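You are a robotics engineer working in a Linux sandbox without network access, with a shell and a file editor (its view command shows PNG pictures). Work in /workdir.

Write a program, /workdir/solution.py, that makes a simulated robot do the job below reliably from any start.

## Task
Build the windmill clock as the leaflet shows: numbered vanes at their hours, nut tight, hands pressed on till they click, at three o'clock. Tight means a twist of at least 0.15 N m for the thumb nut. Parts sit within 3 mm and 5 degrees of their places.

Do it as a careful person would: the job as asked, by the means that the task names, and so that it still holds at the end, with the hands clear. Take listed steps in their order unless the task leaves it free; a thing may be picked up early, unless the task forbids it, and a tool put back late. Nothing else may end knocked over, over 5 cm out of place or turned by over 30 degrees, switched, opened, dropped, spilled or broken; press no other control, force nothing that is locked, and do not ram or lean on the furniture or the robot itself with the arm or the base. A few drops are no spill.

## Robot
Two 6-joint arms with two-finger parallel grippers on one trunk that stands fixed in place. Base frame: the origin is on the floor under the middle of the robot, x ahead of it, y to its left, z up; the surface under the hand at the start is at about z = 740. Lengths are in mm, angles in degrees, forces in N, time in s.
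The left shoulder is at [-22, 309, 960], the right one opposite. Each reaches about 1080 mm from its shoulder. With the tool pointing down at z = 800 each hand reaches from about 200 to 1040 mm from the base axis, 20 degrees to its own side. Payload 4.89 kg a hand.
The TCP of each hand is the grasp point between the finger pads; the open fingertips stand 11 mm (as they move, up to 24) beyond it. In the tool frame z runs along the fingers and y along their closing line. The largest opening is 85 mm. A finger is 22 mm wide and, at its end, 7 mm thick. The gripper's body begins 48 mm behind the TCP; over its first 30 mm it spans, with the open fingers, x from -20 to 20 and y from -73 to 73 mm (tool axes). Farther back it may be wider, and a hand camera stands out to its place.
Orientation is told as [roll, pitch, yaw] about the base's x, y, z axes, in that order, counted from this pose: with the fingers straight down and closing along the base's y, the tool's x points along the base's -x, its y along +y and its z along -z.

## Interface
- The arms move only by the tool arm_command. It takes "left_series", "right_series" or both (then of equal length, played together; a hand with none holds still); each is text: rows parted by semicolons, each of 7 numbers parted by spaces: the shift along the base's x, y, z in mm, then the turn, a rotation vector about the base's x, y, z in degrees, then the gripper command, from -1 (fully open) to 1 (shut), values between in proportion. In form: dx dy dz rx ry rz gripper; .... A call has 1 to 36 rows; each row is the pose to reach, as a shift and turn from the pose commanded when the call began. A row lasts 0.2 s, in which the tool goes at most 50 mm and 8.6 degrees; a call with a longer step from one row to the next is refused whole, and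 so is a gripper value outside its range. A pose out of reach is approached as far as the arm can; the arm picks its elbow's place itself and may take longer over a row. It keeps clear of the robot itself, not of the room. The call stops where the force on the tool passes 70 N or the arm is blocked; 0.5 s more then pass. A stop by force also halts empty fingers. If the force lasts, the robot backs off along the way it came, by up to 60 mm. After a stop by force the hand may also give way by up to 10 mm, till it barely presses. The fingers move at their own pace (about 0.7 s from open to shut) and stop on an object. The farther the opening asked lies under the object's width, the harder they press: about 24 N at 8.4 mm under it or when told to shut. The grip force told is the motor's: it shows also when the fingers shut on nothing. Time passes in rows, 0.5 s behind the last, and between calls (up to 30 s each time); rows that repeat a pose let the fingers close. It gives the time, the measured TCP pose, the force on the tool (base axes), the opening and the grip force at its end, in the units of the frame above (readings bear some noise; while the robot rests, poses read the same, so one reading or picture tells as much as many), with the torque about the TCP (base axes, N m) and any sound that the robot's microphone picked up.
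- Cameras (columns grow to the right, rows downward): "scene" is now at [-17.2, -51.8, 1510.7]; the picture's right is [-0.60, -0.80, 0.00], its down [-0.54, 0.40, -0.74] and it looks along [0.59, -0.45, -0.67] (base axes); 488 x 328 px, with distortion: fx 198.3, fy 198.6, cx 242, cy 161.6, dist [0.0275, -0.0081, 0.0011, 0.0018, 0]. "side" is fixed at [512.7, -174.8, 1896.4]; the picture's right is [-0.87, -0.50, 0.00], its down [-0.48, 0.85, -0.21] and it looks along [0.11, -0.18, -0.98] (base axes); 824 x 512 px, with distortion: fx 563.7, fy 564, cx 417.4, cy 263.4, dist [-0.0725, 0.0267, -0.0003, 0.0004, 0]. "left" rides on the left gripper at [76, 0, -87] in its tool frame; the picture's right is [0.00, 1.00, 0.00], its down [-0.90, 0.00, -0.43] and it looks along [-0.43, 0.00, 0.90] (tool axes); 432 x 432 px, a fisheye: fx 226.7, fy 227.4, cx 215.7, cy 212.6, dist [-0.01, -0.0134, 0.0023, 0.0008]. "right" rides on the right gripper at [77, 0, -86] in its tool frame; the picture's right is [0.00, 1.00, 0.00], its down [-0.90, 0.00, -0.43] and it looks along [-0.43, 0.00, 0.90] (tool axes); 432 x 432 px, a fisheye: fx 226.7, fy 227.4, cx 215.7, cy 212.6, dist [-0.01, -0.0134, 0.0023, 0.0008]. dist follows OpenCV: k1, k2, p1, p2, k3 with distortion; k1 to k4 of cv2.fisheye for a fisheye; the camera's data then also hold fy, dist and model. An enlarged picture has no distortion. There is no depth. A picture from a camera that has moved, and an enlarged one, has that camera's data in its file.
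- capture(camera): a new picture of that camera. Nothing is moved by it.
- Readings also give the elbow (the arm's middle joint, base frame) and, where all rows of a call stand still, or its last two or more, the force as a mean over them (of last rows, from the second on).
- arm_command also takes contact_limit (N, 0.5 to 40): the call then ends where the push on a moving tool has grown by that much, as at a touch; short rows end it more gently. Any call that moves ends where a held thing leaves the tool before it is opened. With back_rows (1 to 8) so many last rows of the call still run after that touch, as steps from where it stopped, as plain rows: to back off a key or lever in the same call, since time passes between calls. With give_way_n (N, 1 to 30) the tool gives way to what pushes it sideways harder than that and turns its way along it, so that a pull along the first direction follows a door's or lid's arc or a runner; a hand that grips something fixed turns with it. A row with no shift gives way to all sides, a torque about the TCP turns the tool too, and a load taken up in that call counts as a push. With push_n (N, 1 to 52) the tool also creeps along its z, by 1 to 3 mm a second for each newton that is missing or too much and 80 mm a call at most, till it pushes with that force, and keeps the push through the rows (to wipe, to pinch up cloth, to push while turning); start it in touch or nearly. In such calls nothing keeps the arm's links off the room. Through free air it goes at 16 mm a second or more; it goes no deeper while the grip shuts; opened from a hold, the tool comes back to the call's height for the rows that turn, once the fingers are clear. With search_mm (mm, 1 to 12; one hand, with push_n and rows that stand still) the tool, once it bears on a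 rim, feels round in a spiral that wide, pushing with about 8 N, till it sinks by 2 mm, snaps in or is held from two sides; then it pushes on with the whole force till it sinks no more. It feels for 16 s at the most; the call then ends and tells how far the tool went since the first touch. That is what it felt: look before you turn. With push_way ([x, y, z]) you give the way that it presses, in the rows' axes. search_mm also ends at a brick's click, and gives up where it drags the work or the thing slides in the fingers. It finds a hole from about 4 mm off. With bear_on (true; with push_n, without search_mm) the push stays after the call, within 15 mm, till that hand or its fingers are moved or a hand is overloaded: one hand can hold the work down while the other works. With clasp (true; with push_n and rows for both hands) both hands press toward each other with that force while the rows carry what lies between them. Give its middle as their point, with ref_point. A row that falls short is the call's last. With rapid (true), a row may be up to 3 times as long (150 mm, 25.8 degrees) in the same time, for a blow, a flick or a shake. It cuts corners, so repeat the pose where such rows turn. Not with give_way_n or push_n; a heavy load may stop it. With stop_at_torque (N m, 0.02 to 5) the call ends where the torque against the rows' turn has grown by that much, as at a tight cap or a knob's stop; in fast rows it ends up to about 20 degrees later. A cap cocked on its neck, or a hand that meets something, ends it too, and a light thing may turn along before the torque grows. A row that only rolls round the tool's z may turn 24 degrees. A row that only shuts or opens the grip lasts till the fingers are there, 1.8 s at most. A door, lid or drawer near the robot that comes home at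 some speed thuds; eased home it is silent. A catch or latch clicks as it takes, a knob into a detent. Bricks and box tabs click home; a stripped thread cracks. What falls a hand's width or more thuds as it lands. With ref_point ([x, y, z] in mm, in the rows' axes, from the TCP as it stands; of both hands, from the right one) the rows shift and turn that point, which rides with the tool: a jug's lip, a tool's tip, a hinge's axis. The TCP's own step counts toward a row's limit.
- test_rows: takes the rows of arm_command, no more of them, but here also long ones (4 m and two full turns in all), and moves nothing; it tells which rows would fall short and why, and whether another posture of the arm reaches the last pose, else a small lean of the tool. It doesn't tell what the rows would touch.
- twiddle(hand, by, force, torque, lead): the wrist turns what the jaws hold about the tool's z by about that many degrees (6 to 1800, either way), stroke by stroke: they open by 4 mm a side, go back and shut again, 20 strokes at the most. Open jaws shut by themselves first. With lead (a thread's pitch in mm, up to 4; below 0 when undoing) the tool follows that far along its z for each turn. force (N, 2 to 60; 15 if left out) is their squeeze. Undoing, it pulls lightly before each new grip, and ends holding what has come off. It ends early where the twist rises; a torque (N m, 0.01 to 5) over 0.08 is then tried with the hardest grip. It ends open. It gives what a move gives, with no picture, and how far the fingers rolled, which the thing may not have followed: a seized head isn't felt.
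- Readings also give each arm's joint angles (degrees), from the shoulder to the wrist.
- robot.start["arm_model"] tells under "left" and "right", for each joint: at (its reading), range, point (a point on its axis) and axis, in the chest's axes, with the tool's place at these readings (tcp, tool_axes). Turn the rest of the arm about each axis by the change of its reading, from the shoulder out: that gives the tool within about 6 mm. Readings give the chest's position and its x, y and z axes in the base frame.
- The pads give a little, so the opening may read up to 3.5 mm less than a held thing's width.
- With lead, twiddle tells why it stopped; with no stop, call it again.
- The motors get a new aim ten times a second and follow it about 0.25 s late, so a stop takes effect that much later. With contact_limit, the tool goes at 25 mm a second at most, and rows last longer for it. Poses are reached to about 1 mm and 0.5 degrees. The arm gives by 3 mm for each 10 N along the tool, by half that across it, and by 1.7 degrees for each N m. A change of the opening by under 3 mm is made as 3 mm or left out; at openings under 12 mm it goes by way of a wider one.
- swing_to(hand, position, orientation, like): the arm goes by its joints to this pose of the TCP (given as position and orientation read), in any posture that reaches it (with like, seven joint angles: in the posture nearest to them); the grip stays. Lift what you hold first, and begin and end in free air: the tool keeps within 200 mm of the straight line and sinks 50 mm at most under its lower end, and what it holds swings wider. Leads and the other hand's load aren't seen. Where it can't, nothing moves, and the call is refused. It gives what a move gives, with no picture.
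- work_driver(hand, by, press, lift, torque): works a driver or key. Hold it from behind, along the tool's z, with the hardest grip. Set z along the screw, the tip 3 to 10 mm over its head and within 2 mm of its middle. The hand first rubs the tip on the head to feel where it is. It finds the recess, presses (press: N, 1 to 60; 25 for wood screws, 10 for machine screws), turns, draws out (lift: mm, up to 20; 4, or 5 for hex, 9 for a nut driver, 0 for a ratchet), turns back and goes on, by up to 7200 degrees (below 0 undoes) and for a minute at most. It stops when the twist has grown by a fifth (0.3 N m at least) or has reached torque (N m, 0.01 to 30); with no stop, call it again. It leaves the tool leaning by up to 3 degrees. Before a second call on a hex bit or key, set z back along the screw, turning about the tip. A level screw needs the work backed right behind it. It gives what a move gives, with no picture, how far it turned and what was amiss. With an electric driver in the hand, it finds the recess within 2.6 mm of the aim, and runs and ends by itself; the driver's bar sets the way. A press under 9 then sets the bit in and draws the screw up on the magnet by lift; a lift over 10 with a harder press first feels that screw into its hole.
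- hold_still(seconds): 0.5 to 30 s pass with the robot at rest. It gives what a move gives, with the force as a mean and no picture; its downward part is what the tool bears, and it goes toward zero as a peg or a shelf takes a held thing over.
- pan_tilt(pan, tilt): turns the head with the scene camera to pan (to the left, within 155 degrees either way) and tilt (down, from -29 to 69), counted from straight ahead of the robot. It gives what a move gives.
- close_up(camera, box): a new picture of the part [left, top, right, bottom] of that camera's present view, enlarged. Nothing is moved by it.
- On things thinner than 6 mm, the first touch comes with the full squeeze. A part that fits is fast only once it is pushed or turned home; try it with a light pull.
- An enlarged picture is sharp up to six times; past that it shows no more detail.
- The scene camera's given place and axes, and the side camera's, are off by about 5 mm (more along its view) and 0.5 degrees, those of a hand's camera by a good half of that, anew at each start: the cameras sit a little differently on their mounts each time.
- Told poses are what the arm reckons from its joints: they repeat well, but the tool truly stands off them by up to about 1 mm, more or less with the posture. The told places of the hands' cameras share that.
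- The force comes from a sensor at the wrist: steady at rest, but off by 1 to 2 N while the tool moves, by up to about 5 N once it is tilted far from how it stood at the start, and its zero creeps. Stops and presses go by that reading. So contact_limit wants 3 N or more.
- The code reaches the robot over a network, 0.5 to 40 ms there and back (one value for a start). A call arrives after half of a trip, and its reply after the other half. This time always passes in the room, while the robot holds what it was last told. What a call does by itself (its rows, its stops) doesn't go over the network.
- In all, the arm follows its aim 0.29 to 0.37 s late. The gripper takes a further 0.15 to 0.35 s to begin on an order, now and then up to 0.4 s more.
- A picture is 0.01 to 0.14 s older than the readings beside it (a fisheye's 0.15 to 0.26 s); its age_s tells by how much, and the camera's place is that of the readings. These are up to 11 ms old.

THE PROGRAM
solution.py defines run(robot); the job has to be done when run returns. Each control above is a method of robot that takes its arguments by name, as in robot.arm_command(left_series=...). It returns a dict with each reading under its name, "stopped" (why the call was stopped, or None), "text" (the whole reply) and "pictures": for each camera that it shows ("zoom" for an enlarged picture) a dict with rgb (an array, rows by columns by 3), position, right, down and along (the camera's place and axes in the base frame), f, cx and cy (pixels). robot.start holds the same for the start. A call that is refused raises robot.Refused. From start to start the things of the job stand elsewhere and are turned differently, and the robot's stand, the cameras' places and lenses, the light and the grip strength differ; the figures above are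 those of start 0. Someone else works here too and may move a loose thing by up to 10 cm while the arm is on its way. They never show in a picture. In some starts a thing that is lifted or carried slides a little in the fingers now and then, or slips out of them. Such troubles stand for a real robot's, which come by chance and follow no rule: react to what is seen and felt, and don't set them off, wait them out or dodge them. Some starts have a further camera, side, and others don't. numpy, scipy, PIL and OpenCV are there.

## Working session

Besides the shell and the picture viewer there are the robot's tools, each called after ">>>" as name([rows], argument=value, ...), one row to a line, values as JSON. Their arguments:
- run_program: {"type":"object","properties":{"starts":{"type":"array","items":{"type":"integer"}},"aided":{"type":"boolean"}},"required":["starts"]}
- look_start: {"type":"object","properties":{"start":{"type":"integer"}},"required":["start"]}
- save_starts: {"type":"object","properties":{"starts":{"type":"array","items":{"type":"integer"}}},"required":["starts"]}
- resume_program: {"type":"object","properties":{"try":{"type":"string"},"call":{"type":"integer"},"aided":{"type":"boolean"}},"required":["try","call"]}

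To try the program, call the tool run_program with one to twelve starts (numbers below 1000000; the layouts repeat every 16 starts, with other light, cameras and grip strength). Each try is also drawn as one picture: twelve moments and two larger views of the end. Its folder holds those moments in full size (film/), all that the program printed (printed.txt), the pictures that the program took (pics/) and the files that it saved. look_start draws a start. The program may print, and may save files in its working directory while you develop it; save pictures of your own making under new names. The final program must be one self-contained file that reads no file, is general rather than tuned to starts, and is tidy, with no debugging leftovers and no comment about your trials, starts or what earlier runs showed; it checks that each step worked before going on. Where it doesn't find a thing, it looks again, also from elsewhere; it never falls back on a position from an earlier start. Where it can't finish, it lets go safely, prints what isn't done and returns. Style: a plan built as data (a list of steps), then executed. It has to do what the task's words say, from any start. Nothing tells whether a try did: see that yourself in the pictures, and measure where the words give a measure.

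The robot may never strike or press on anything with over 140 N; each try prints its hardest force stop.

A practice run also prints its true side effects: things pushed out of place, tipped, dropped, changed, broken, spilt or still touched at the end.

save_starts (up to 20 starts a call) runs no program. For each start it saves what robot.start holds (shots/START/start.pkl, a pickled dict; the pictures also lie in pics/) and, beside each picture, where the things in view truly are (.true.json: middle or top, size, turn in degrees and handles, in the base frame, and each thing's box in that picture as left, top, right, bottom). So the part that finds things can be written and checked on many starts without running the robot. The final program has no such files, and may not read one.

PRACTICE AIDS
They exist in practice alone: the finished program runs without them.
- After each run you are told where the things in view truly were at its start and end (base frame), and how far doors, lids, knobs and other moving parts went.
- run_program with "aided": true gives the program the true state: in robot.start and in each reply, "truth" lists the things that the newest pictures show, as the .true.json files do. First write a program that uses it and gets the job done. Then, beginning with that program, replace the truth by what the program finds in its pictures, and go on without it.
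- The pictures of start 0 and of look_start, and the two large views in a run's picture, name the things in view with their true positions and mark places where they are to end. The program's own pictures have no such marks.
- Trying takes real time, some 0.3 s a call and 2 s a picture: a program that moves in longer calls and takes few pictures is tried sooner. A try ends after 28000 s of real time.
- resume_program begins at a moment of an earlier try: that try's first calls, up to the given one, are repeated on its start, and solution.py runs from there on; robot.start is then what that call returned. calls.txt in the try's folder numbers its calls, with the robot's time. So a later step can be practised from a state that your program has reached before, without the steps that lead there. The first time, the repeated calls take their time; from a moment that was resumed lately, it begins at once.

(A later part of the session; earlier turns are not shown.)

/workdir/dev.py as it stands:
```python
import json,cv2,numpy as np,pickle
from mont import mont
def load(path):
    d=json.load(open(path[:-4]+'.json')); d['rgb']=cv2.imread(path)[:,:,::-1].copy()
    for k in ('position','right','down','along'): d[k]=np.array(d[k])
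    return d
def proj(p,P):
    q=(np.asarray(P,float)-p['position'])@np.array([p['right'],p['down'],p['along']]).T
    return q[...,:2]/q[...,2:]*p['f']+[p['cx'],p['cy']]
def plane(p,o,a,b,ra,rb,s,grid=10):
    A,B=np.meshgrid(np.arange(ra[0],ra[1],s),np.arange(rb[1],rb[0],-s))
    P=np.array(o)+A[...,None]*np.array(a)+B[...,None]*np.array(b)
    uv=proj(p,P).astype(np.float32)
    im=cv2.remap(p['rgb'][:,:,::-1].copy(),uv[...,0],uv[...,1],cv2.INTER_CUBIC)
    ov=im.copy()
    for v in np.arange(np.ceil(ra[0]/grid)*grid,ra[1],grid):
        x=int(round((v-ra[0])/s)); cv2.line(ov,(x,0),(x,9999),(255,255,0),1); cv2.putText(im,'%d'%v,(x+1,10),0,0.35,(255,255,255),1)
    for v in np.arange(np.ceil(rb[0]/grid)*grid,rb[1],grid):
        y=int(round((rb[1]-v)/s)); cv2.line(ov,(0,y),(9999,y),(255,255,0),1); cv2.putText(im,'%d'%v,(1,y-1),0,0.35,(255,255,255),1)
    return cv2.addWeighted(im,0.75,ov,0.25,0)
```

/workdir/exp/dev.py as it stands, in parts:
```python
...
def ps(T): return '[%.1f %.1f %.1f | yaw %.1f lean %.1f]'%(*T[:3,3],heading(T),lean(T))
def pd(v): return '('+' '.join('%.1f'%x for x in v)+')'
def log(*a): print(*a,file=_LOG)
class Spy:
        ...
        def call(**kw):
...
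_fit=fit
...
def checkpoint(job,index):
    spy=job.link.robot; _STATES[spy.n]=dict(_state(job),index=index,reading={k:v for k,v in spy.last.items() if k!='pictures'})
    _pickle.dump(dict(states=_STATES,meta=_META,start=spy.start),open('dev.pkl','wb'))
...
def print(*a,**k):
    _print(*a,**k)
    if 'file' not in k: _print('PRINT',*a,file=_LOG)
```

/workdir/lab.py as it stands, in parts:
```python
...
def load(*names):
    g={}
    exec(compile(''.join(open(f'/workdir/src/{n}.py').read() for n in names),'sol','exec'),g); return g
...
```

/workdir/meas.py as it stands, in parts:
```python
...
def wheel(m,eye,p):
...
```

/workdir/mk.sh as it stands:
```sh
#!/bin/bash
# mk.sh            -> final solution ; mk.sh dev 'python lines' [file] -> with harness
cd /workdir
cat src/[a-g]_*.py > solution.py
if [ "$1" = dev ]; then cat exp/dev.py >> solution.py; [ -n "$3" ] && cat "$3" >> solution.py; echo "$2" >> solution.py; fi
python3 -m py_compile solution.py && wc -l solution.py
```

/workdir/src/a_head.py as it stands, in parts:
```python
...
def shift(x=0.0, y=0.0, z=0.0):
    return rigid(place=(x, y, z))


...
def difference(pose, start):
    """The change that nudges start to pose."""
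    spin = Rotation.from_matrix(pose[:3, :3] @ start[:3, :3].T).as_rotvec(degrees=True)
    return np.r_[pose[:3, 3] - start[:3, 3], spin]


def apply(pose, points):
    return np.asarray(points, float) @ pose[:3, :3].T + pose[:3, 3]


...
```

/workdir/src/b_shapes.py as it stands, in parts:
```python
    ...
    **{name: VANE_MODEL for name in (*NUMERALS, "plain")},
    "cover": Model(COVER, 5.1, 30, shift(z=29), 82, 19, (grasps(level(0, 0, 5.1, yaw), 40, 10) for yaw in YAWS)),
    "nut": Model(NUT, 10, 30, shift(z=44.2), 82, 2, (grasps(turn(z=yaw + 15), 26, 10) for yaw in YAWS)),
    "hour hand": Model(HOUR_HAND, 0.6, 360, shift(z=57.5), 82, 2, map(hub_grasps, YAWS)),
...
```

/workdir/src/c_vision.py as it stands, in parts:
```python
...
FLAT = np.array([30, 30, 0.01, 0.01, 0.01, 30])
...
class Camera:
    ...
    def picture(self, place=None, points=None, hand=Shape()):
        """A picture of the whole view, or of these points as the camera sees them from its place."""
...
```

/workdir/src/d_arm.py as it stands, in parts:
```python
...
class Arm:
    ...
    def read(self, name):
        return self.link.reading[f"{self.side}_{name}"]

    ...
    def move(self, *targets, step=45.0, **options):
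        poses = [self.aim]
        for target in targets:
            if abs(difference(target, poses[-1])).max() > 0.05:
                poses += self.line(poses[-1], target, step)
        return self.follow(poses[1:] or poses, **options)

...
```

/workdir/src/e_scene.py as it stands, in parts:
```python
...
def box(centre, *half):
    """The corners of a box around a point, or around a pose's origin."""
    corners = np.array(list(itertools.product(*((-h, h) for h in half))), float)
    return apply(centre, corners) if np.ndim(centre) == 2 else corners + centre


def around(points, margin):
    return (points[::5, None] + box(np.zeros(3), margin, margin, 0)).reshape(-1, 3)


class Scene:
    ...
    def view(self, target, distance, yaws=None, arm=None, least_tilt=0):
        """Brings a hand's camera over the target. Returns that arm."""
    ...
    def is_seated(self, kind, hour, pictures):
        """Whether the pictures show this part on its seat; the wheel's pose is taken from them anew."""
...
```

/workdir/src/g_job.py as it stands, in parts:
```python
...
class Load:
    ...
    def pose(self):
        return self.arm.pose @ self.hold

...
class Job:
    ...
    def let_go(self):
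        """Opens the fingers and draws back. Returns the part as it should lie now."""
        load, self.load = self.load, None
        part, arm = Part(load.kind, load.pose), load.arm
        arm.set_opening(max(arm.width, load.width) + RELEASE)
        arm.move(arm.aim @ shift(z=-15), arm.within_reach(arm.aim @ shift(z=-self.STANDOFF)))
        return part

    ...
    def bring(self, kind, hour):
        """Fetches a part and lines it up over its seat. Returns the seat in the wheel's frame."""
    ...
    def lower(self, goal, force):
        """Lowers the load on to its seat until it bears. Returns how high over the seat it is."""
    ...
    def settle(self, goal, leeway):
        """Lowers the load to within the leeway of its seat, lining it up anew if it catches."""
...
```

View /workdir/start0/pics/000_side.png

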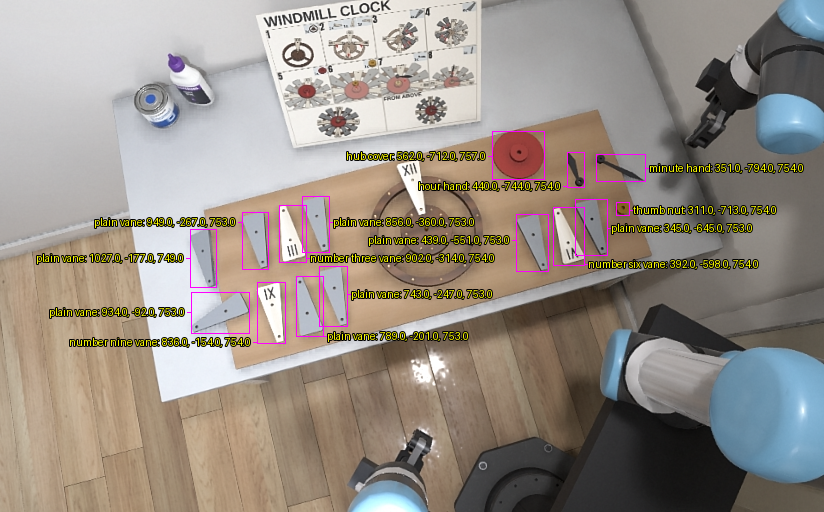

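```bash
cd /workdir && ls exp tmp pics | head -100; ls runs/014_start8 runs/013_start8; cat runs/014_start8/printed.txt | cut -c1-400 | tail -40
```

```text
exp:
dev.py
e1.py
e2.py
e3.py
e4.py
e5.py
e6.py
e7.py
e8.py
e9.py
lib0.py
s1.py
spy.py
x1.py

pics:

tmp:
a.png
cal.pkl
layouts.pkl
m0.png
m1.png
mount8.pkl
p1.py
p2.py
par.pkl
t1.py
t2.py
t3.py
t4.py
t5.py
t6.py
t7.py
t8.py
t9.py
v.py
runs/013_start8:
calls.txt
film
film.png
pics
pics.pkl
printed.txt
solution.py

runs/014_start8:
calls.txt
film
film.png
pics
pics.pkl
printed.txt
solution.py
touch 158.9 17 (right hand): the force on the tool c [836.0, -14.4, 838.9] [0.3, -0.1, 169.9] [-0.7, 0.6, -1.7] Mz 0.0 w 26.0 
stroke 0 165.1 40  [835.0, -16.2, 836.5] [-0.4, 0.0, -129.9] [-0.8, -1.0, -0.6] Mz 0.01 w 26.0 
  regrip 172.8 50  [835.4, -15.8, 836.9] [-0.3, 0.0, 170.2] [0.03, -0.49, -0.08] Mz 0.0 w 5.6 
stroke 1 179.8 70  [835.9, -15.9, 836.3] [-0.2, 0.2, -129.8] [0.3, 0.2, 2.3] Mz 0.03 w 5.6 
  regrip 188.0 80  [835.8, -16.0, 835.9] [-0.3, 0.1, 169.9] [0.34, -0.22, 0.04] Mz -0.01 w 5.6 
stroke 2 195.1 97  [835.8, -15.9, 835.2] [-0.2, 0.1, -129.8] [-0.3, 0.4, -0.1] Mz 0.02 w 5.6 
  regrip 203.0 109  [836.0, -16.2, 835.4] [-0.3, 0.2, 170.0] [-0.36, -0.53, 1.28] Mz 0.0 w 5.6 
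stroke 3 210.4 131  [836.0, -16.0, 834.9] [-0.2, 0.0, -130.2] [0.4, 0.0, 2.9] Mz 0.03 w 5.6 
  regrip 218.4 144  [835.9, -16.0, 834.7] [-0.4, 0.2, 170.0] [-0.08, -0.56, 2.13] Mz -0.01 w 5.6 
stroke 4 229.4 180  [836.0, -15.9, 834.5] [0.0, 0.0, -130.2] [0.1, -0.1, 4.4] Mz 0.03 w 5.6 
  regrip 238.2 196  [835.9, -15.7, 834.1] [-0.1, 0.0, 169.9] [-0.27, -0.2, 1.57] Mz -0.01 w 5.6 
stroke 5 250.0 239  [836.0, -15.2, 833.5] [0.0, 0.1, -129.7] [-0.6, -0.3, 3.8] Mz 0.05 w 5.6 
  regrip 258.1 253  [835.5, -15.8, 833.7] [-0.1, 0.1, 170.1] [-0.57, -0.36, 2.83] Mz -0.01 w 5.6 
stroke 6 269.1 293  [835.6, -16.2, 832.8] [-0.2, 0.4, -129.9] [-0.9, -0.7, 4.3] Mz 0.05 w 5.6 
  regrip 277.8 309  [835.8, -16.1, 832.8] [-0.1, 0.2, 170.1] [-0.32, -0.32, 2.93] Mz -0.01 w 5.6 
stroke 7 289.2 351  [835.8, -15.7, 832.0] [0.0, 0.1, -129.9] [-0.4, -0.1, 3.8] Mz 0.03 w 5.6 
  regrip 297.2 364  [836.0, -15.7, 832.0] [-0.2, 0.1, 170.1] [-0.4, -0.67, 2.56] Mz -0.01 w 5.6 
stroke 8 309.0 402  [836.0, -15.3, 830.9] [0.0, 0.1, -129.8] [-0.8, -0.5, 5.4] Mz 0.03 w 5.6 
  regrip 317.3 415  [836.0, -15.7, 830.9] [-0.1, 0.1, 170.1] [-0.38, -0.02, 2.55] Mz -0.03 w 5.6 
stroke 9 321.5 428 (right hand): the torque grew by the  [836.0, -16.1, 830.6] [-0.1, 0.0, 97.5] [0.4, -0.4, 0.8] Mz -0.02 w 5.6 
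rest 322.5 431  [835.9, -16.1, 830.6] [-0.1, 0.0, 98.6] [0.69, 0.54, 0.2] Mz -0.01 w 5.6 
regrip 326.7 439  [835.8, -14.9, 819.9] [-0.1, 0.0, 91.2] [0.06, -0.15, 0.31] Mz 0.01 w 26.5 
press 328.2 442  [835.8, -14.9, 819.9] [-0.1, 0.0, 91.2] [-2.0, -1.0, 8.8] Mz 0.01 w 26.5 
turn 329.3 446  [835.9, -14.9, 819.9] [-0.1, 0.1, 87.1] [-1.6, -1.0, 9.0] Mz 0.04 w 26.5 
turn 330.4 449  [835.9, -14.9, 819.9] [-0.1, 0.1, 83.3] [-2.2, -1.1, 8.9] Mz 0.04 w 26.5 
turn 331.5 452  [836.0, -14.9, 819.8] [-0.1, 0.1, 79.2] [-1.8, -1.3, 8.7] Mz 0.04 w 26.5 
turn 332.6 456  [836.0, -14.9, 819.8] [-0.1, 0.1, 75.2] [-2.1, -0.4, 8.9] Mz 0.04 w 26.5 
turn 333.7 459  [836.1, -14.9, 819.8] [-0.1, 0.0, 71.0] [-2.1, -0.9, 9.1] Mz 0.03 w 26.5 
turn 334.8 463  [836.1, -14.9, 819.8] [-0.2, 0.0, 67.2] [-2.1, -1.3, 8.6] Mz 0.04 w 26.5 
turn 335.9 466  [836.2, -14.9, 819.8] [-0.3, 0.0, 63.0] [-2.4, -1.3, 8.9] Mz 0.03 w 26.5 
turn 337.0 470  [836.2, -14.9, 819.8] [-0.2, 0.0, 59.3] [-2.1, -1.0, 9.1] Mz 0.03 w 26.5 
turn 338.1 474  [836.3, -14.9, 819.7] [-0.3, 0.0, 55.1] [-1.8, -1.1, 8.9] Mz 0.04 w 26.5 
turn 339.2 478  [836.3, -15.0, 819.7] [-0.2, 0.0, 51.4] [-2.2, -1.1, 8.8] Mz 0.04 w 26.5 
turn 340.3 481  [836.3, -15.2, 819.9] [-0.2, -0.1, 47.1] [-1.9, -0.6, 8.6] Mz 0.03 w 26.5 
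turn 341.4 485  [836.3, -15.2, 819.9] [-0.3, -0.1, 43.2] [-2.3, -0.7, 9.1] Mz 0.04 w 26.5 
turn 342.5 489  [836.4, -15.2, 819.8] [-0.2, -0.1, 39.3] [1.0, 0.0, 9.3] Mz 0.03 w 26.5 
turn 343.6 493  [836.5, -15.2, 819.8] [-0.1, -0.2, 35.1] [0.7, -0.6, 8.3] Mz 0.01 w 26.5 
open 345.3 497  [836.4, -15.3, 819.8] [-0.2, -0.2, 35.1] [-0.02, 0.13, 0.18] Mz 0.01 w 36.4 
```

```bash
cd /workdir && for r in 008 009 010 011 013; do echo "== $r"; cat runs/${r}_start8/printed.txt | cut -c1-330 | tail -16; done; cat exp/e8.py | head -80
```

```text
== 008
left_elbow: [5.1, 391.0, 1380.0]
right_position: [835.9, -14.4, 848.3]
right_orientation: [0.3, 0.1, 0.0]
right_wrist_force: [0.2, -0.4, 0.1]
right_mean force: [0.25, -0.37, 0.27]
right_torque: [0.06, 0.03, 0.02]
right_width: 0.0
right_grasp_force: 28.8
right_joint angles: [18.7, 62.8, 0.0, 36.5, 99.4, 89.7, 18.7]
right_elbow: [416.0, -292.0, 1153.9]
chest position: [-0.1, 0.1, 959.8]
chest axes: [[1.0, 0.0, 0.0], [0.0, 1.0, 0.0], [0.0, 0.0, 1.0]]
head pan, tilt: [1.8, 43.1]
fingers rolled: 0.0
strokes: 0
stopped: the jaws are shut, and hold nothing
== 009
  lifted t 114.0 stop  [763.0, -367.5, 859.0] [0.1, -0.1, 2.3] F [-0.27, -0.01, -0.56] M [-0.01, 0.0, 0.0] w 26.0 28.8 
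gripped 1.5 0 t 125.9 stop  [762.4, -367.7, 774.9] [0.2, 0.1, 1.8] F [0.17, 0.66, 0.23] M [-0.06, 0.05, 0.01] w 26.0 37.4 
  lifted t 130.8 stop  [762.6, -367.9, 779.6] [0.2, 0.1, 1.8] F [0.15, -0.34, -0.67] M [0.07, 0.01, 0.0] w 26.0 38.0 
  lifted t 132.3 stop  [762.6, -368.6, 859.4] [0.2, 0.1, 1.8] F [-0.3, -0.19, -0.42] M [0.03, 0.06, -0.01] w 26.0 38.0 
gripped 0.7 0 t 144.0 stop  [762.8, -367.6, 773.4] [-0.1, -0.1, 2.1] F [0.01, 0.2, -0.17] M [-0.01, 0.02, 0.0] w 26.0 37.9 
  lifted t 148.8 stop  [762.9, -367.7, 778.3] [-0.2, -0.1, 2.1] F [0.12, -0.05, -0.68] M [0.0, 0.04, -0.01] w 26.0 37.9 
  lifted t 150.4 stop  [762.8, -367.8, 858.8] [-0.2, -0.1, 2.1] F [-0.38, -0.23, -0.46] M [0.04, 0.01, 0.0] w 26.0 38.0 
gripped 1.5 17 t 161.4 stop  [763.0, -368.6, 774.5] [0.4, -0.1, 2.1] F [0.27, -0.23, -0.08] M [0.04, 0.03, 0.0] w 26.0 31.3 
  lifted t 166.2 stop  [763.0, -368.9, 779.5] [0.4, -0.1, 2.1] F [0.57, -0.56, -0.69] M [0.08, 0.08, 0.01] w 26.0 30.6 
  lifted t 167.7 stop  [762.8, -368.6, 859.2] [0.4, -0.1, 2.1] F [-0.07, 0.09, -0.37] M [0.0, 0.07, 0.0] w 26.0 30.8 
gripped 3 0 t 179.0 stop  [762.8, -368.4, 775.6] [-0.1, 0.1, 2.1] F [0.09, -0.53, 0.26] M [0.06, 0.0, 0.01] w 26.0 37.8 
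  lifted t 183.8 stop  [762.8, -368.4, 780.6] [-0.1, 0.1, 2.1] F [0.21, -0.02, -0.68] M [0.01, 0.09, 0.01] w 26.0 37.9 
  lifted t 185.3 stop  [762.9, -368.2, 860.4] [-0.1, 0.1, 2.1] F [-0.45, -0.08, -0.37] M [0.03, 0.02, 0.0] w 26.0 37.3 
gripped 3 21 t 197.0 stop  [762.7, -368.0, 775.5] [-0.1, 0.1, 2.1] F [0.05, 0.02, 0.29] M [0.01, 0.01, 0.01] w 26.0 29.6 
  lifted t 201.8 stop  [762.7, -367.9, 780.3] [-0.1, 0.1, 2.1] F [0.22, -0.27, -0.68] M [0.07, 0.07, -0.02] w 26.0 29.1 
  lifted t 203.3 stop  [762.8, -367.8, 860.8] [-0.1, 0.1, 2.1] F [-0.5, 0.13, -0.46] M [0.03, 0.03, 0.0] w 26.0 29.3 
== 010
 t 160.7 stop stopped in row 17 (right hand): the force on the tool changed by as mu [836.3, -15.3, 825.7] [-0.1, -0.1, -0.1] F [0.7, -0.5, 0.7] M [0.08, 0.02, 0.01] w 26.0 37.5 
nut touch; seat [835.6 -15.1 817.4] t 160.7 stop stopped in row 17 (right hand): the force on the tool changed by as mu [836.3, -15.3, 825.7] [-0.1, -0.1, -0.1] F [0.7, -0.5, 0.7] M [0.08, 0.02, 0.01] w 26.0 37.5 
twiddle 158 t 227.7 stop  [836.2, -13.7, 823.1] [0.6, -0.6, -129.2] F [0.37, 0.19, 0.0] M [-0.05, 0.09, 0.01] w 39.2 0.1 {'fingers rolled': 1030.0, 'strokes': 7}
, tilt: [1.8, 43.1]
fingers rolled: 1030.0
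strokes: 7
twiddle 119 t 293.4 stop  [836.3, -14.5, 820.8] [0.1, -0.3, -128.5] F [0.1, -0.02, -0.06] M [-0.02, 0.05, 0.01] w 39.2 0.1 {'fingers rolled': 900.0, 'strokes': 6}
, tilt: [1.8, 43.1]
fingers rolled: 900.0
strokes: 6
twiddle 129 t 343.4 stop the twist at the wrist rose to the torque asked for [834.6, -15.1, 819.1] [-0.5, 0.9, 38.4] F [-0.12, -0.28, -0.17] M [0.04, -0.02, 0.0] w 39.2 0.1 {'fingers rolled': 372.0, 'strokes': 5}
, tilt: [1.8, 43.1]
fingers rolled: 372.0
strokes: 5
stopped: the twist at the wrist rose to the torque asked for
== 011
roll 300 (3 s) t 191.2 stop  [836.1, -14.9, 822.9] [0.1, 0.1, 160.0] F [0.1, 0.1, 0.4] M [-0.01, 0.02, -0.01] w 36.4 0.0 
roll -300 (15 s) t 196.4 stop  [836.0, -14.5, 822.1] [0.0, 0.2, -140.3] F [-0.4, -0.6, 3.9] M [0.0, 0.02, 0.03] w 26.0 37.8 
roll 300 (4 s) t 201.2 stop  [836.1, -15.0, 819.8] [0.0, 0.0, 159.9] F [0.2, -0.2, -0.1] M [0.03, 0.03, 0.01] w 36.4 0.1 
roll -300 (15 s) t 206.4 stop  [836.0, -14.6, 819.0] [-0.1, 0.1, -140.3] F [-0.4, 0.0, 4.4] M [-0.01, 0.01, 0.02] w 26.0 38.0 
roll 300 (4 s) t 211.4 stop  [836.3, -14.9, 817.4] [-0.1, 0.2, 159.9] F [0.4, -0.1, -0.2] M [0.03, 0.07, 0.01] w 36.4 0.1 
roll -300 (8 s) t 214.1 stop stopped in row 3 (right hand): the torque grew by the amount asked; th [836.1, -14.8, 817.5] [0.0, 0.2, 129.1] F [1.0, 0.8, 0.5] M [-0.01, -0.02, 0.01] w 26.0 37.5 
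 t 215.1 stop  [836.2, -14.8, 817.5] [0.0, 0.2, 130.5] F [0.7, 0.44, 0.75] M [0.03, 0.04, -0.02] w 26.0 38.0 
[18.8, 64.1, 0.0, 38.6, 102.8, 90.1, -111.7]
open t 216.4 stop  [836.1, -14.9, 817.6] [0.0, 0.2, 130.5] F [0.35, 0.09, -0.09] M [0.03, 0.05, 0.0] w 36.0 0.1 
roll 60 (2 s) t 217.9 stop  [836.1, -14.8, 817.4] [0.0, 0.1, -169.6] F [0.4, 0.0, -0.2] M [0.0, 0.08, 0.02] w 36.0 0.0 
shut t 220.2 stop  [836.2, -15.2, 817.6] [0.1, 0.2, -169.6] F [0.63, -2.0, 0.53] M [-0.07, 0.0, 0.03] w 26.0 37.8 
roll 0 (5 s) t 221.3 stop  [836.2, -15.2, 817.5] [0.0, 0.2, -169.6] F [-1.96, -2.5, 11.22] M [-0.05, 0.15, 0.01] w 26.0 38.0 
roll -60 (12 s) t 224.0 stop stopped in row 5 (right hand): the torque grew by the amount asked; th [836.1, -16.0, 817.5] [0.0, 0.2, -178.0] F [0.6, -1.3, 0.7] M [0.01, 0.03, -0.11] w 26.0 37.8 
tight t 225.0 stop  [836.1, -16.0, 817.5] [0.0, 0.2, -177.7] F [0.36, -0.66, 0.36] M [0.03, 0.01, -0.07] w 26.0 38.2 
open t 226.3 stop  [836.1, -16.1, 817.6] [0.0, 0.2, -177.7] F [0.32, 0.08, -0.33] M [-0.02, 0.03, 0.01] w 36.0 0.1 
gripped t 236.0 stop  [835.6, -15.6, 861.5] [1.0, 0.0, -165.9] F [0.34, 0.16, -0.12] M [-0.02, 0.04, 0.01] w 0.0 30.6 
== 013
press 226.4  [836.2, -15.3, 835.4] [0.0, 0.3, 159.2] [-1.5, -0.4, 6.9] Mz 0.02 w 5.6 
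turn 227.5  [836.3, -15.3, 835.4] [-0.1, 0.4, 156.4] [-1.3, -0.6, 7.3] Mz 0.09 w 5.6 
turn 228.6  [836.4, -15.4, 835.4] [-0.1, 0.4, 153.3] [-1.7, -0.7, 7.1] Mz 0.08 w 5.6 
turn 229.7  [836.4, -15.4, 835.4] [-0.1, 0.4, 150.2] [-1.7, -0.3, 6.7] Mz 0.08 w 5.6 
turn 230.8  [836.4, -15.4, 835.3] [-0.1, 0.4, 147.5] [-1.7, -0.6, 6.7] Mz 0.07 w 5.6 
turn 231.9  [836.4, -15.4, 835.3] [-0.2, 0.3, 144.4] [-1.7, -0.9, 7.3] Mz 0.06 w 5.6 
turn 233.0  [836.4, -15.5, 835.3] [-0.2, 0.3, 141.3] [-2.4, -0.5, 7.2] Mz 0.04 w 5.6 
turn 234.1  [836.5, -15.5, 835.3] [-0.2, 0.3, 138.5] [-2.6, -0.7, 6.7] Mz 0.05 w 5.6 
turn 235.2  [836.5, -15.7, 835.4] [-0.2, 0.3, 135.4] [-1.7, -1.0, 6.2] Mz 0.07 w 5.2 
turn 236.3  [836.5, -15.7, 835.4] [-0.2, 0.3, 132.5] [-1.8, -0.6, 6.4] Mz 0.09 w 5.6 
turn 237.4  [836.5, -15.7, 835.4] [-0.2, 0.3, 129.5] [-1.8, -0.9, 7.1] Mz 0.1 w 5.6 
turn 238.5  [836.5, -15.7, 835.4] [-0.3, 0.2, 126.5] [-2.1, -1.1, 6.7] Mz 0.1 w 5.6 
turn 239.6  [836.5, -15.8, 835.4] [-0.3, 0.2, 123.6] [-2.1, -0.9, 7.0] Mz 0.07 w 5.6 
turn 240.7  [836.5, -15.8, 835.3] [-0.3, 0.2, 120.6] [-1.7, -0.9, 6.7] Mz 0.07 w 5.6 
turn 241.8  [836.5, -15.8, 835.3] [-0.3, 0.2, 117.5] [-2.0, -1.2, 6.9] Mz 0.07 w 5.6 
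open 244.1  [836.5, -15.9, 835.4] [-0.3, 0.2, 117.5] [0.1, 0.0, 0.13] Mz 0.01 w 36.0 
FULL_OPENING=85.0
import time,pickle
def ext(w): return np.interp(w,[0,20,30,40,50,65,85],[23.8,24,23.3,22.2,20.7,17.5,11])
def run(robot):
    if 'arm_model' not in robot.start: robot.start['arm_model']=pickle.load(open('/workdir/shots/8/start.pkl','rb'))['arm_model']
    L=Link(robot); a=Arm(L,'right'); a.opening=0; pics=[]
    def say(tag):
        r=L.reading; print(tag,r['t'],(r['stopped'] or '')[:55],a.read('position'),a.read('orientation'),r.get('right_mean force',a.read('wrist_force')),'Mz',a.read('torque')[2],'w',a.width,r.get('heard',''))
    def look(box,tag):
        z=dict(robot.close_up(camera='right',box=box)['pictures']['zoom']); z.update(tag=tag,tool=a.pose,width=a.width,cam='right'); pics.append(z)
    def T(x,y,z,yaw): return level(x,y,z,yaw)@DOWN
    cx,cy=835.8,-15.1
    a.move(T(cx,cy,865,170)); print(a.posture(a.pose),a.read('joint angles')); look([150,190,280,320],'hover')
    a.move(T(cx,cy,815,170),step=2,contact_limit=4); say('touch'); z=a.pose[2,3]
    def roll(deg,step,**kw):
        n=int(np.ceil(abs(deg)/step)); s=a.aim
        return a.follow([s@turn(z=deg*k/n) for k in range(1,n+1)],**kw)
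    for k in range(12):
        z-=1.25*300/360
        a.move(T(cx,cy,z,170))
        st=roll(300,23 if k<5 else 8,stop_at_torque=0.08); say('stroke %d'%k)
        if st: break
        a.set_opening(36); roll(-300,23); a.set_opening(0)
    L.call('hold_still',seconds=0.5); say('rest'); look([150,190,280,320],'down')
    a.move(shift(z=-4)@a.aim,step=2); say('press')
    for k in range(14):
        roll(3,3); say('turn')
        if a.read('torque')[2]>0.3: break
    a.set_opening(36); say('open'); a.move(shift(z=50)@a.aim)
    a.move(T(cx,cy,870,0)); look([150,190,280,320],'tight')
    pickle.dump(pics,open('pics.pkl','wb'))
```

```bash
cd /workdir && cat > exp/x2.py <<'EOF'
def EXPERIMENT(job):
    S=job.scene; L=job.link
    goal=job.bring('nut',12); arm=job.load.arm
    job.settle(goal,12)
    checkpoint(job,14); log('MARK nut on thread call',L.robot.n)
    for k in range(5):
        st=L.call('twiddle',hand=arm.side,by=1800,lead=1.25)
        arm.aim=arm.pose
        print('twiddle',st,L.reading.get('fingers rolled'),L.reading.get('strokes'),ps(job.load.pose),arm.width)
        if st: break
    checkpoint(job,14); log('MARK twiddled call',L.robot.n)
    arm.opening=arm.width
    arm.move(shift(z=40)@arm.aim)
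    pics=[arm.picture(box(S.wheel@shift(z=20),60,60,0))]
    m=_fit(S.clock,S.wheel,pics,FLAT,5); print('wheel',m.score,ps(m.pose),pd(difference(m.pose,S.wheel)))
    pics=[arm.picture(box(S.wheel@shift(z=50),20,20,20))]
EOF
./mk.sh dev 'RESUME=("018_start2",264)' exp/x2.py
```

```text
1449 solution.py
```

>>> resume_program(try="runs/018_start2", call=264)

```text
start 2: the program ran to its end; ended at 710 s after 24 calls; force stops 0; side effects: none; picture: runs/020_start2/film.png
truly, at the start (base frame, mm): plain vane middle [700.0, -180.0, 753.0], turned -90.0 degrees; plain vane middle [700.0, 250.0, 753.0], turned -90.0 degrees; number three vane middle [860.0, 316.0, 754.0], turned 90.0 degrees; plain vane middle [700.0, -312.0, 753.0], turned -90.0 degrees; plain vane middle [700.0, 316.0, 753.0], turned 90.0 degrees; number six vane middle [700.0, -246.0, 754.0], turned 90.0 degrees; plain vane middle [700.0, 448.0, 753.0], turned 90.0 degrees; plain vane middle [860.0, 250.0, 753.0], turned -90.0 degrees; number nine vane middle [700.0, 382.0, 754.0], turned -90.0 degrees; plain vane middle [860.0, 382.0, 753.0], turned -90.0 degrees; plain vane middle [970.0, 510.0, 748.0], turned -159.0 degrees; hub cover middle [844.0, -214.0, 757.0], turned -179.0 degrees; thumb nut middle [699.0, -411.0, 754.0], turned 28.0 degrees; hour hand middle [838.0, -315.0, 754.0], turned 0.0 degrees; minute hand middle [894.0, -428.0, 745.0], turned -95.0 degrees; clock frame middle [802.0, 35.0, 787.0], turned -90.0 degrees
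truly, at the end (base frame, mm): plain vane middle [862.0, -15.0, 773.0], turned -122.0 degrees; plain vane middle [735.0, -43.0, 773.0], turned 147.0 degrees; number three vane middle [780.0, -57.0, 774.0], turned 177.0 degrees; plain vane middle [834.0, 113.0, 773.0], turned -33.0 degrees; plain vane middle [702.0, -7.0, 773.0], turned 117.0 degrees; number six vane middle [692.0, 39.0, 774.0], turned 87.0 degrees; plain vane middle [707.0, 85.0, 773.0], turned 58.0 degrees; plain vane middle [827.0, -47.0, 773.0], turned -152.0 degrees; number nine vane middle [789.0, 127.0, 774.0], turned -3.0 degrees; plain vane middle [742.0, 116.0, 773.0], turned 28.0 degrees; plain vane middle [866.0, 77.0, 773.0], turned -62.0 degrees; hub cover middle [784.0, 35.0, 786.0], turned -156.0 degrees; thumb nut middle [785.0, 35.0, 799.0], turned -6.0 degrees; hour hand middle [838.0, -315.0, 754.0], turned 0.0 degrees; minute hand middle [894.0, -428.0, 745.0], turned -95.0 degrees; clock frame middle [802.0, 34.0, 787.0], turned -93.0 degrees
twiddle None 950.0 6 [784.3 34.4 799.3 | yaw -50.2 lean 0.7] 39.1
twiddle None 900.0 6 [783.5 34.5 797.0 | yaw -50.1 lean 0.6] 39.1
twiddle None 537.0 9 [783.1 34.2 796.1 | yaw 133.3 lean 0.9] 39.1
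twiddle it turns too hard, or the strokes slip, at about 0.54 N m 227.0 8 [783.1 35.2 794.2 | yaw 84.9 lean 0.4] 39.1
wheel 0.67589777839885 [784.5 34.5 749.1 | yaw -2.8 lean 0.0] (-0.4 -0.0 0.0 0.0 -0.0 -2.7)
reached step 14 of 19 calls 288 t 709.6 real 1297
```

```bash
cd /workdir && cat runs/020_start2/log.txt | cut -c1-300; ls runs/020_start2/pics | tail -5; tail -12 runs/020_start2/calls.txt | cut -c1-300
```

```text
  == choose (('nut', 12), '[699.1 -411.9 749.8 | yaw -5.0 lean 0.0]', 'right', '[-0.0 0.0 25.1 | yaw 105.0 lean 0.0]', 0.0, 26, 42, np.True_) cpu 0.0
#265 t428/594 arm_ r approach<take  (698.9 -411.8 819.8) (0.0 -0.1 -80.3) w 42.1 F (-0.6 0.3 1.1) Mz -0.02  
#267 pic right examine<approach
  == examine ('nut', '[699.2 -412.2 749.1 | yaw -2.3 lean 0.0]', np.float64(0.92), '(0.1 -0.2 -0.7 -0.0 -0.0 2.7)') cpu 0.0
  == choose (('nut', 12), '[699.2 -412.2 749.1 | yaw -2.3 lean 0.0]', 'right', '[-0.0 0.0 25.1 | yaw 105.0 lean 0.0]', 0.0, 26, 42, np.True_) cpu 0.0
#268 t431/598 arm_ r approach<take  (699.3 -411.9 818.9) (0.2 -0.1 -77.7) w 42.1 F (-0.6 0.2 0.8) Mz -0.03  
#270 pic right examine<approach
  == examine ('nut', '[699.2 -411.9 749.1 | yaw -2.3 lean 0.0]', np.float64(0.91), '(0.0 0.2 -0.0 -0.0 0.0 -0.0)') cpu 0.0
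#271 t433/601 arm_ r take<bring  (699.2 -411.9 798.1) (0.2 -0.2 -77.7) w 42.1 F (-0.8 0.0 0.8) Mz -0.01  
#272 t435/602 arm_ r take<bring {'contact_limit': 7} (699.2 -412.1 773.8) (0.2 -0.1 -77.7) w 42.1 F (-0.6 0.1 0.9) Mz 0.01  
#273 t436/604 arm_ r set_opening<take  (699.2 -412.1 773.8) (0.2 -0.1 -77.7) w 26.0 F (-0.5 0.1 0.9) Mz 0.0  
#274 t441/611 arm_ r carry<bring  (784.7 34.5 855.7) (0.5 0.0 -75.8) w 26.0 F (-0.5 -0.1 0.7) Mz 0.0  
#276 pic right measure_load<line_up
     fit measure_load 138 0.72 [784.4 35.3 830.9 | yaw -0.7 lean 0.3] (-0.5 0.7 -0.0 0.0 0.0 -0.2)
     fit line_up 4894 0.67 [784.7 34.4 749.1 | yaw -0.2 lean 0.0] (-0.3 0.2 0.0 -0.0 -0.0 -0.0)
#277 t444/615 arm_ r line_up<bring  (784.6 34.4 856.7) (0.5 -0.1 -75.2) w 26.0 F (-0.5 -0.1 0.5) Mz 0.0  
#279 pic right measure_load<line_up
     fit measure_load 138 0.81 [784.9 34.7 830.5 | yaw -0.2 lean 0.3] (0.4 0.4 -0.0 -0.0 -0.0 0.3)
     fit line_up 4894 0.67 [785.0 34.5 749.1 | yaw -0.1 lean 0.0] (0.2 0.2 0.0 -0.0 -0.0 0.0)
#280 t448/624 arm_ r lower<settle {'contact_limit': 9} (784.3 34.2 827.9) (0.3 -0.1 -75.2) w 26.0 F (-0.5 0.6 2.2) Mz -0.01  STOP stopped in row 14 (right hand): the force on the tool changed by as much as was asked; the commanded pose now lies on the row's line, as far along as 
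  == lower 8.5 cpu 0.0
MARK nut on thread call 280
#281 t512/762 twid r EXPERIMENT<run {'by': 1800, 'lead': 1.25} (784.2 34.1 825.4) (-0.5 -0.2 -125.3) w 39.1 F (-0.2 0.2 0.6) Mz -0.02  
   text: fingers rolled: 950.0 / strokes: 6
PRINT twiddle None 950.0 6 [784.3 34.4 799.3 | yaw -50.2 lean 0.7] 39.1
#282 t576/975 twid r EXPERIMENT<run {'by': 1800, 'lead': 1.25} (782.9 34.1 823.1) (0.2 0.6 -125.2) w 39.1 F (-0.3 0.2 0.6) Mz -0.03  
   text: fingers rolled: 900.0 / strokes: 6
PRINT twiddle None 900.0 6 [783.5 34.5 797.0 | yaw -50.1 lean 0.6] 39.1
#283 t651/1147 twid r EXPERIMENT<run {'by': 1800, 'lead': 1.25} (783.5 34.0 822.2) (0.6 -0.8 58.2) w 39.1 F (-0.5 0.0 0.3) Mz -0.02  
   text: fingers rolled: 537.0 / strokes: 9
PRINT twiddle None 537.0 9 [783.1 34.2 796.1 | yaw 133.3 lean 0.9] 39.1
#284 t708/1292 twid r EXPERIMENT<run {'by': 1800, 'lead': 1.25} (783.4 34.9 820.3) (0.5 -0.2 9.8) w 39.1 F (-0.4 -0.1 0.4) Mz 0.0  STOP it turns too hard, or the strokes slip, at about 0.54 N m
   text: fingers rolled: 227.0 / strokes: 8
PRINT twiddle it turns too hard, or the strokes slip, at about 0.54 N m 227.0 8 [783.1 35.2 794.2 | yaw 84.9 lean 0.4] 39.1
MARK twiddled call 284
#285 t709/1294 arm_ r EXPERIMENT<run  (783.1 34.5 860.4) (0.5 -0.2 9.8) w 39.1 F (0.0 -0.3 0.3) Mz -0.02  
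#287 pic right EXPERIMENT<run
PRINT wheel 0.67589777839885 [784.5 34.5 749.1 | yaw -2.8 lean 0.0] (-0.4 -0.0 0.0 0.0 -0.0 -2.7)
#288 pic right EXPERIMENT<run
PRINT reached step 14 of 19 calls 288 t 709.6 real 1297
317_zoom.png
329_zoom.json
329_zoom.png
330_zoom.json
330_zoom.png
277 443.8 s arm_command
278 444.8 s hold_still
279 444.8 s close_up
280 448.3 s arm_command
281 511.9 s twiddle
282 575.6 s twiddle
283 651.0 s twiddle
284 707.6 s twiddle
285 708.6 s arm_command
286 709.6 s hold_still
287 709.7 s close_up
288 709.9 s close_up
```

```bash
cd /workdir && sed -i 's/shift(z=44.2), 82, 2/shift(z=45), 82, 2/; s/shift(z=29), 82, 19/shift(z=29.8), 82, 19/' src/b_shapes.py && cat > exp/x3.py <<'EOF'
def EXPERIMENT(job):
    S=job.scene; L=job.link; arm=job.load.arm
    job.load=None; arm.aim=arm.pose; arm.opening=arm.width
    arm.move(shift(z=40)@arm.aim)
    pics=[arm.picture(box(S.wheel@shift(z=20),60,60,20))]
    print('nut seated',S.is_seated('nut',12,pics)); S.mounted.append(('nut',12))
    for kind,hour in (('hour hand',3),('minute hand',12)):
        goal=job.bring(kind,hour); arm=job.load.arm
        checkpoint(job,16); log('MARK over seat call',L.robot.n)
        h=job.lower(goal,4); print(kind,'touch',h)
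        t0=arm.aim
        for k in range(1,16):
            L.heard=''
            arm.move(shift(z=-k)@t0); L.call('hold_still',seconds=0.5)
            F=arm.read('mean force')
            print(k,'h %.1f'%(job.load.pose[2,3]-(S.wheel@goal)[2,3]),F,L.heard.strip(),arm.width)
            if F[2]>28: break
        arm.move(shift(z=0.3*F[2])@arm.aim)
        arm.picture(box(S.wheel@shift(z=65),20,20,15))
        part=job.let_go()
        pics=[arm.picture(np.vstack([around(part.points, 10), box(S.wheel @ shift(z=20), 60, 60, 0)]))]
        print('seated',S.is_seated(kind,hour,pics)); S.mounted.append((kind,hour))
        arm.picture(box(S.wheel@shift(z=65),20,20,15))
    S.view(apply(S.wheel,(0,0,60)),130,least_tilt=30).picture(box(S.wheel@shift(z=65),20,20,15))
EOF
./mk.sh dev 'RESUME=("020_start2",284)' exp/x3.py
```

```text
1457 solution.py
```

>>> resume_program(try="runs/020_start2", call=284)

```text
start 2: the program ran to its end; ended at 725 s after 12 calls; force stops 0; side effects: clock hour is still touched; picture: runs/021_start2/film.png
truly, at the start (base frame, mm): plain vane middle [700.0, -180.0, 753.0], turned -90.0 degrees; plain vane middle [700.0, 250.0, 753.0], turned -90.0 degrees; number three vane middle [860.0, 316.0, 754.0], turned 90.0 degrees; plain vane middle [700.0, -312.0, 753.0], turned -90.0 degrees; plain vane middle [700.0, 316.0, 753.0], turned 90.0 degrees; number six vane middle [700.0, -246.0, 754.0], turned 90.0 degrees; plain vane middle [700.0, 448.0, 753.0], turned 90.0 degrees; plain vane middle [860.0, 250.0, 753.0], turned -90.0 degrees; number nine vane middle [700.0, 382.0, 754.0], turned -90.0 degrees; plain vane middle [860.0, 382.0, 753.0], turned -90.0 degrees; plain vane middle [970.0, 510.0,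 748.0], turned -159.0 degrees; hub cover middle [844.0, -214.0, 757.0], turned -179.0 degrees; thumb nut middle [699.0, -411.0, 754.0], turned 28.0 degrees; hour hand middle [838.0, -315.0, 754.0], turned 0.0 degrees; minute hand middle [894.0, -428.0, 745.0], turned -95.0 degrees; clock frame middle [802.0, 35.0, 787.0], turned -90.0 degrees
truly, at the end (base frame, mm): plain vane middle [821.0, 117.0, 773.0], turned -24.0 degrees; plain vane middle [866.0, -6.0, 773.0], turned -115.0 degrees; number three vane middle [874.0, 41.0, 774.0], turned -85.0 degrees; plain vane middle [698.0, 72.0, 773.0], turned 65.0 degrees; plain vane middle [834.0, -43.0, 773.0], turned -145.0 degrees; number six vane middle [789.0, -59.0, 774.0], turned -175.0 degrees; plain vane middle [742.0, -50.0, 773.0], turned 155.0 degrees; plain vane middle [857.0, 86.0, 773.0], turned -54.0 degrees; number nine vane middle [690.0, 26.0, 774.0], turned 95.0 degrees; plain vane middle [707.0, -19.0, 773.0], turned 125.0 degrees; plain vane middle [729.0, 109.0, 773.0], turned 36.0 degrees; hub cover middle [782.0, 33.0, 786.0], turned -58.0 degrees; thumb nut middle [782.0, 33.0, 799.0], turned 84.0 degrees; hour hand middle [786.0, 2.0, 836.0], turned -89.0 degrees; minute hand middle [894.0, -428.0, 745.0], turned -95.0 degrees; clock frame middle [780.0, 50.0, 787.0], turned 5.0 degrees
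nut seated False
Traceback (most recent call last):
  File "solution.py", line 1418, in run
    if EXPERIMENT: EXPERIMENT(job)
                   ~~~~~~~~~~^^^^^
  File "solution.py", line 1440, in EXPERIMENT
    goal=job.bring(kind,hour); arm=job.load.arm
  File "solution.py", line 1219, in bring
    self.line_up(goal)
    ~~~~~~~~~~~~^^^^^^
  File "solution.py", line 1231, in line_up
    raise Trouble("the wheel is not where it was")
<run_path>.Trouble: the wheel is not where it was

reached step 14 of 19 calls 296 t 724.7 real 781
```

```bash
cd /workdir && cat runs/021_start2/log.txt | cut -c1-260; sed -n '278,300p' runs/021_start2/calls.txt; ls runs/021_start2/film
```

```text
#285 t710/757 arm_ r EXPERIMENT<run  (784.2 34.0 858.6) (0.3 -0.7 16.1) w 39.6 F (-0.4 0.0 0.3) Mz -0.03  
#287 pic right EXPERIMENT<run
     fit is_seated 4894 0.13 [784.7 34.3 749.1 | yaw -0.4 lean 0.0] (-0.3 -0.3 0.0 0.0 0.0 -0.3)
PRINT nut seated False
  == choose (('hour hand', 3), '[805.1 -316.1 749.8 | yaw 0.1 lean 0.0]', 'right', '[-0.0 0.0 25.5 | yaw 180.0 lean 0.0]', 0.0, 18, 34, np.True_) cpu 0.0
#288 t714/764 arm_ r approach<take  (805.0 -316.1 820.5) (0.3 0.0 0.2) w 34.5 F (-0.2 -0.3 0.5) Mz -0.02  
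#290 pic right examine<approach
  == examine ('hour hand', '[805.4 -315.7 749.1 | yaw -0.1 lean 0.0]', np.float64(0.83), '(0.2 0.4 -0.7 -0.0 -0.0 -0.2)') cpu 0.0
#291 t716/767 arm_ r take<bring  (805.1 -315.5 798.4) (0.2 0.0 0.2) w 34.5 F (-0.2 0.0 0.8) Mz -0.03  
#292 t718/768 arm_ r take<bring {'contact_limit': 7} (805.6 -315.4 774.4) (0.2 0.0 0.2) w 34.5 F (-0.4 -0.1 0.5) Mz -0.01  
#293 t719/771 arm_ r set_opening<take  (805.6 -315.4 774.5) (0.3 0.0 0.2) w 17.2 F (-0.5 0.0 0.6) Mz -0.02  
#294 t724/779 arm_ r carry<bring  (785.6 34.3 856.3) (0.2 0.4 -89.7) w 17.2 F (-0.4 -0.5 0.4) Mz -0.02  
#296 pic right measure_load<line_up
     fit measure_load 152 0.66 [785.7 32.6 831.0 | yaw -89.6 lean 0.4] (0.4 -1.8 -0.0 -0.0 -0.0 0.3)
     fit line_up 5032 0.16 [784.1 34.7 749.1 | yaw 0.5 lean 0.0] (-0.8 0.2 -0.0 0.0 -0.0 0.6)
PRINT Traceback (most recent call last):
  File "solution.py", line 1418, in run
    if EXPERIMENT: EXPERIMENT(job)
                   ~~~~~~~~~~^^^^^
  File "solution.py", line 1440, in EXPERIMENT
    goal=job.bring(kind,hour); arm=job.load.arm
  File "solution.py", line 1219, in bring
    self.line_up(goal)
    ~~~~~~~~~~~~^^^^^^
  File "solution.py", line 1231, in line_up
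    raise Trouble("the wheel is not where it was")
<run_path>.Trouble: the wheel is not where it was

Traceback (most recent call last):
  File "solution.py", line 1418, in run
    if EXPERIMENT: EXPERIMENT(job)
                   ~~~~~~~~~~^^^^^
  File "solution.py", line 1440, in EXPERIMENT
    goal=job.bring(kind,hour); arm=job.load.arm
  File "solution.py", line 1219, in bring
    self.line_up(goal)
    ~~~~~~~~~~~~^^^^^^
  File "solution.py", line 1231, in line_up
    raise Trouble("the wheel is not where it was")
<run_path>.Trouble: the wheel is not where it was

PRINT reached step 14 of 19 calls 296 t 724.7 real 781
278 444.8 s hold_still
279 444.8 s close_up
280 448.5 s arm_command
281 512.1 s twiddle
282 575.4 s twiddle
283 645.2 s twiddle
284 708.7 s twiddle
285 709.8 s arm_command
286 710.8 s hold_still
287 710.8 s close_up
288 714.1 s arm_command
289 715.1 s hold_still
290 715.1 s close_up
291 716.2 s arm_command
292 718.0 s arm_command
293 719.4 s arm_command
294 723.7 s arm_command
295 724.7 s hold_still
296 724.7 s close_up
00_424s.png
01_448s.png
02_448s.png
03_512s.png
04_512s.png
05_575s.png
06_575s.png
07_645s.png
08_645s.png
09_709s.png
10_709s.png
11_725s.png
```

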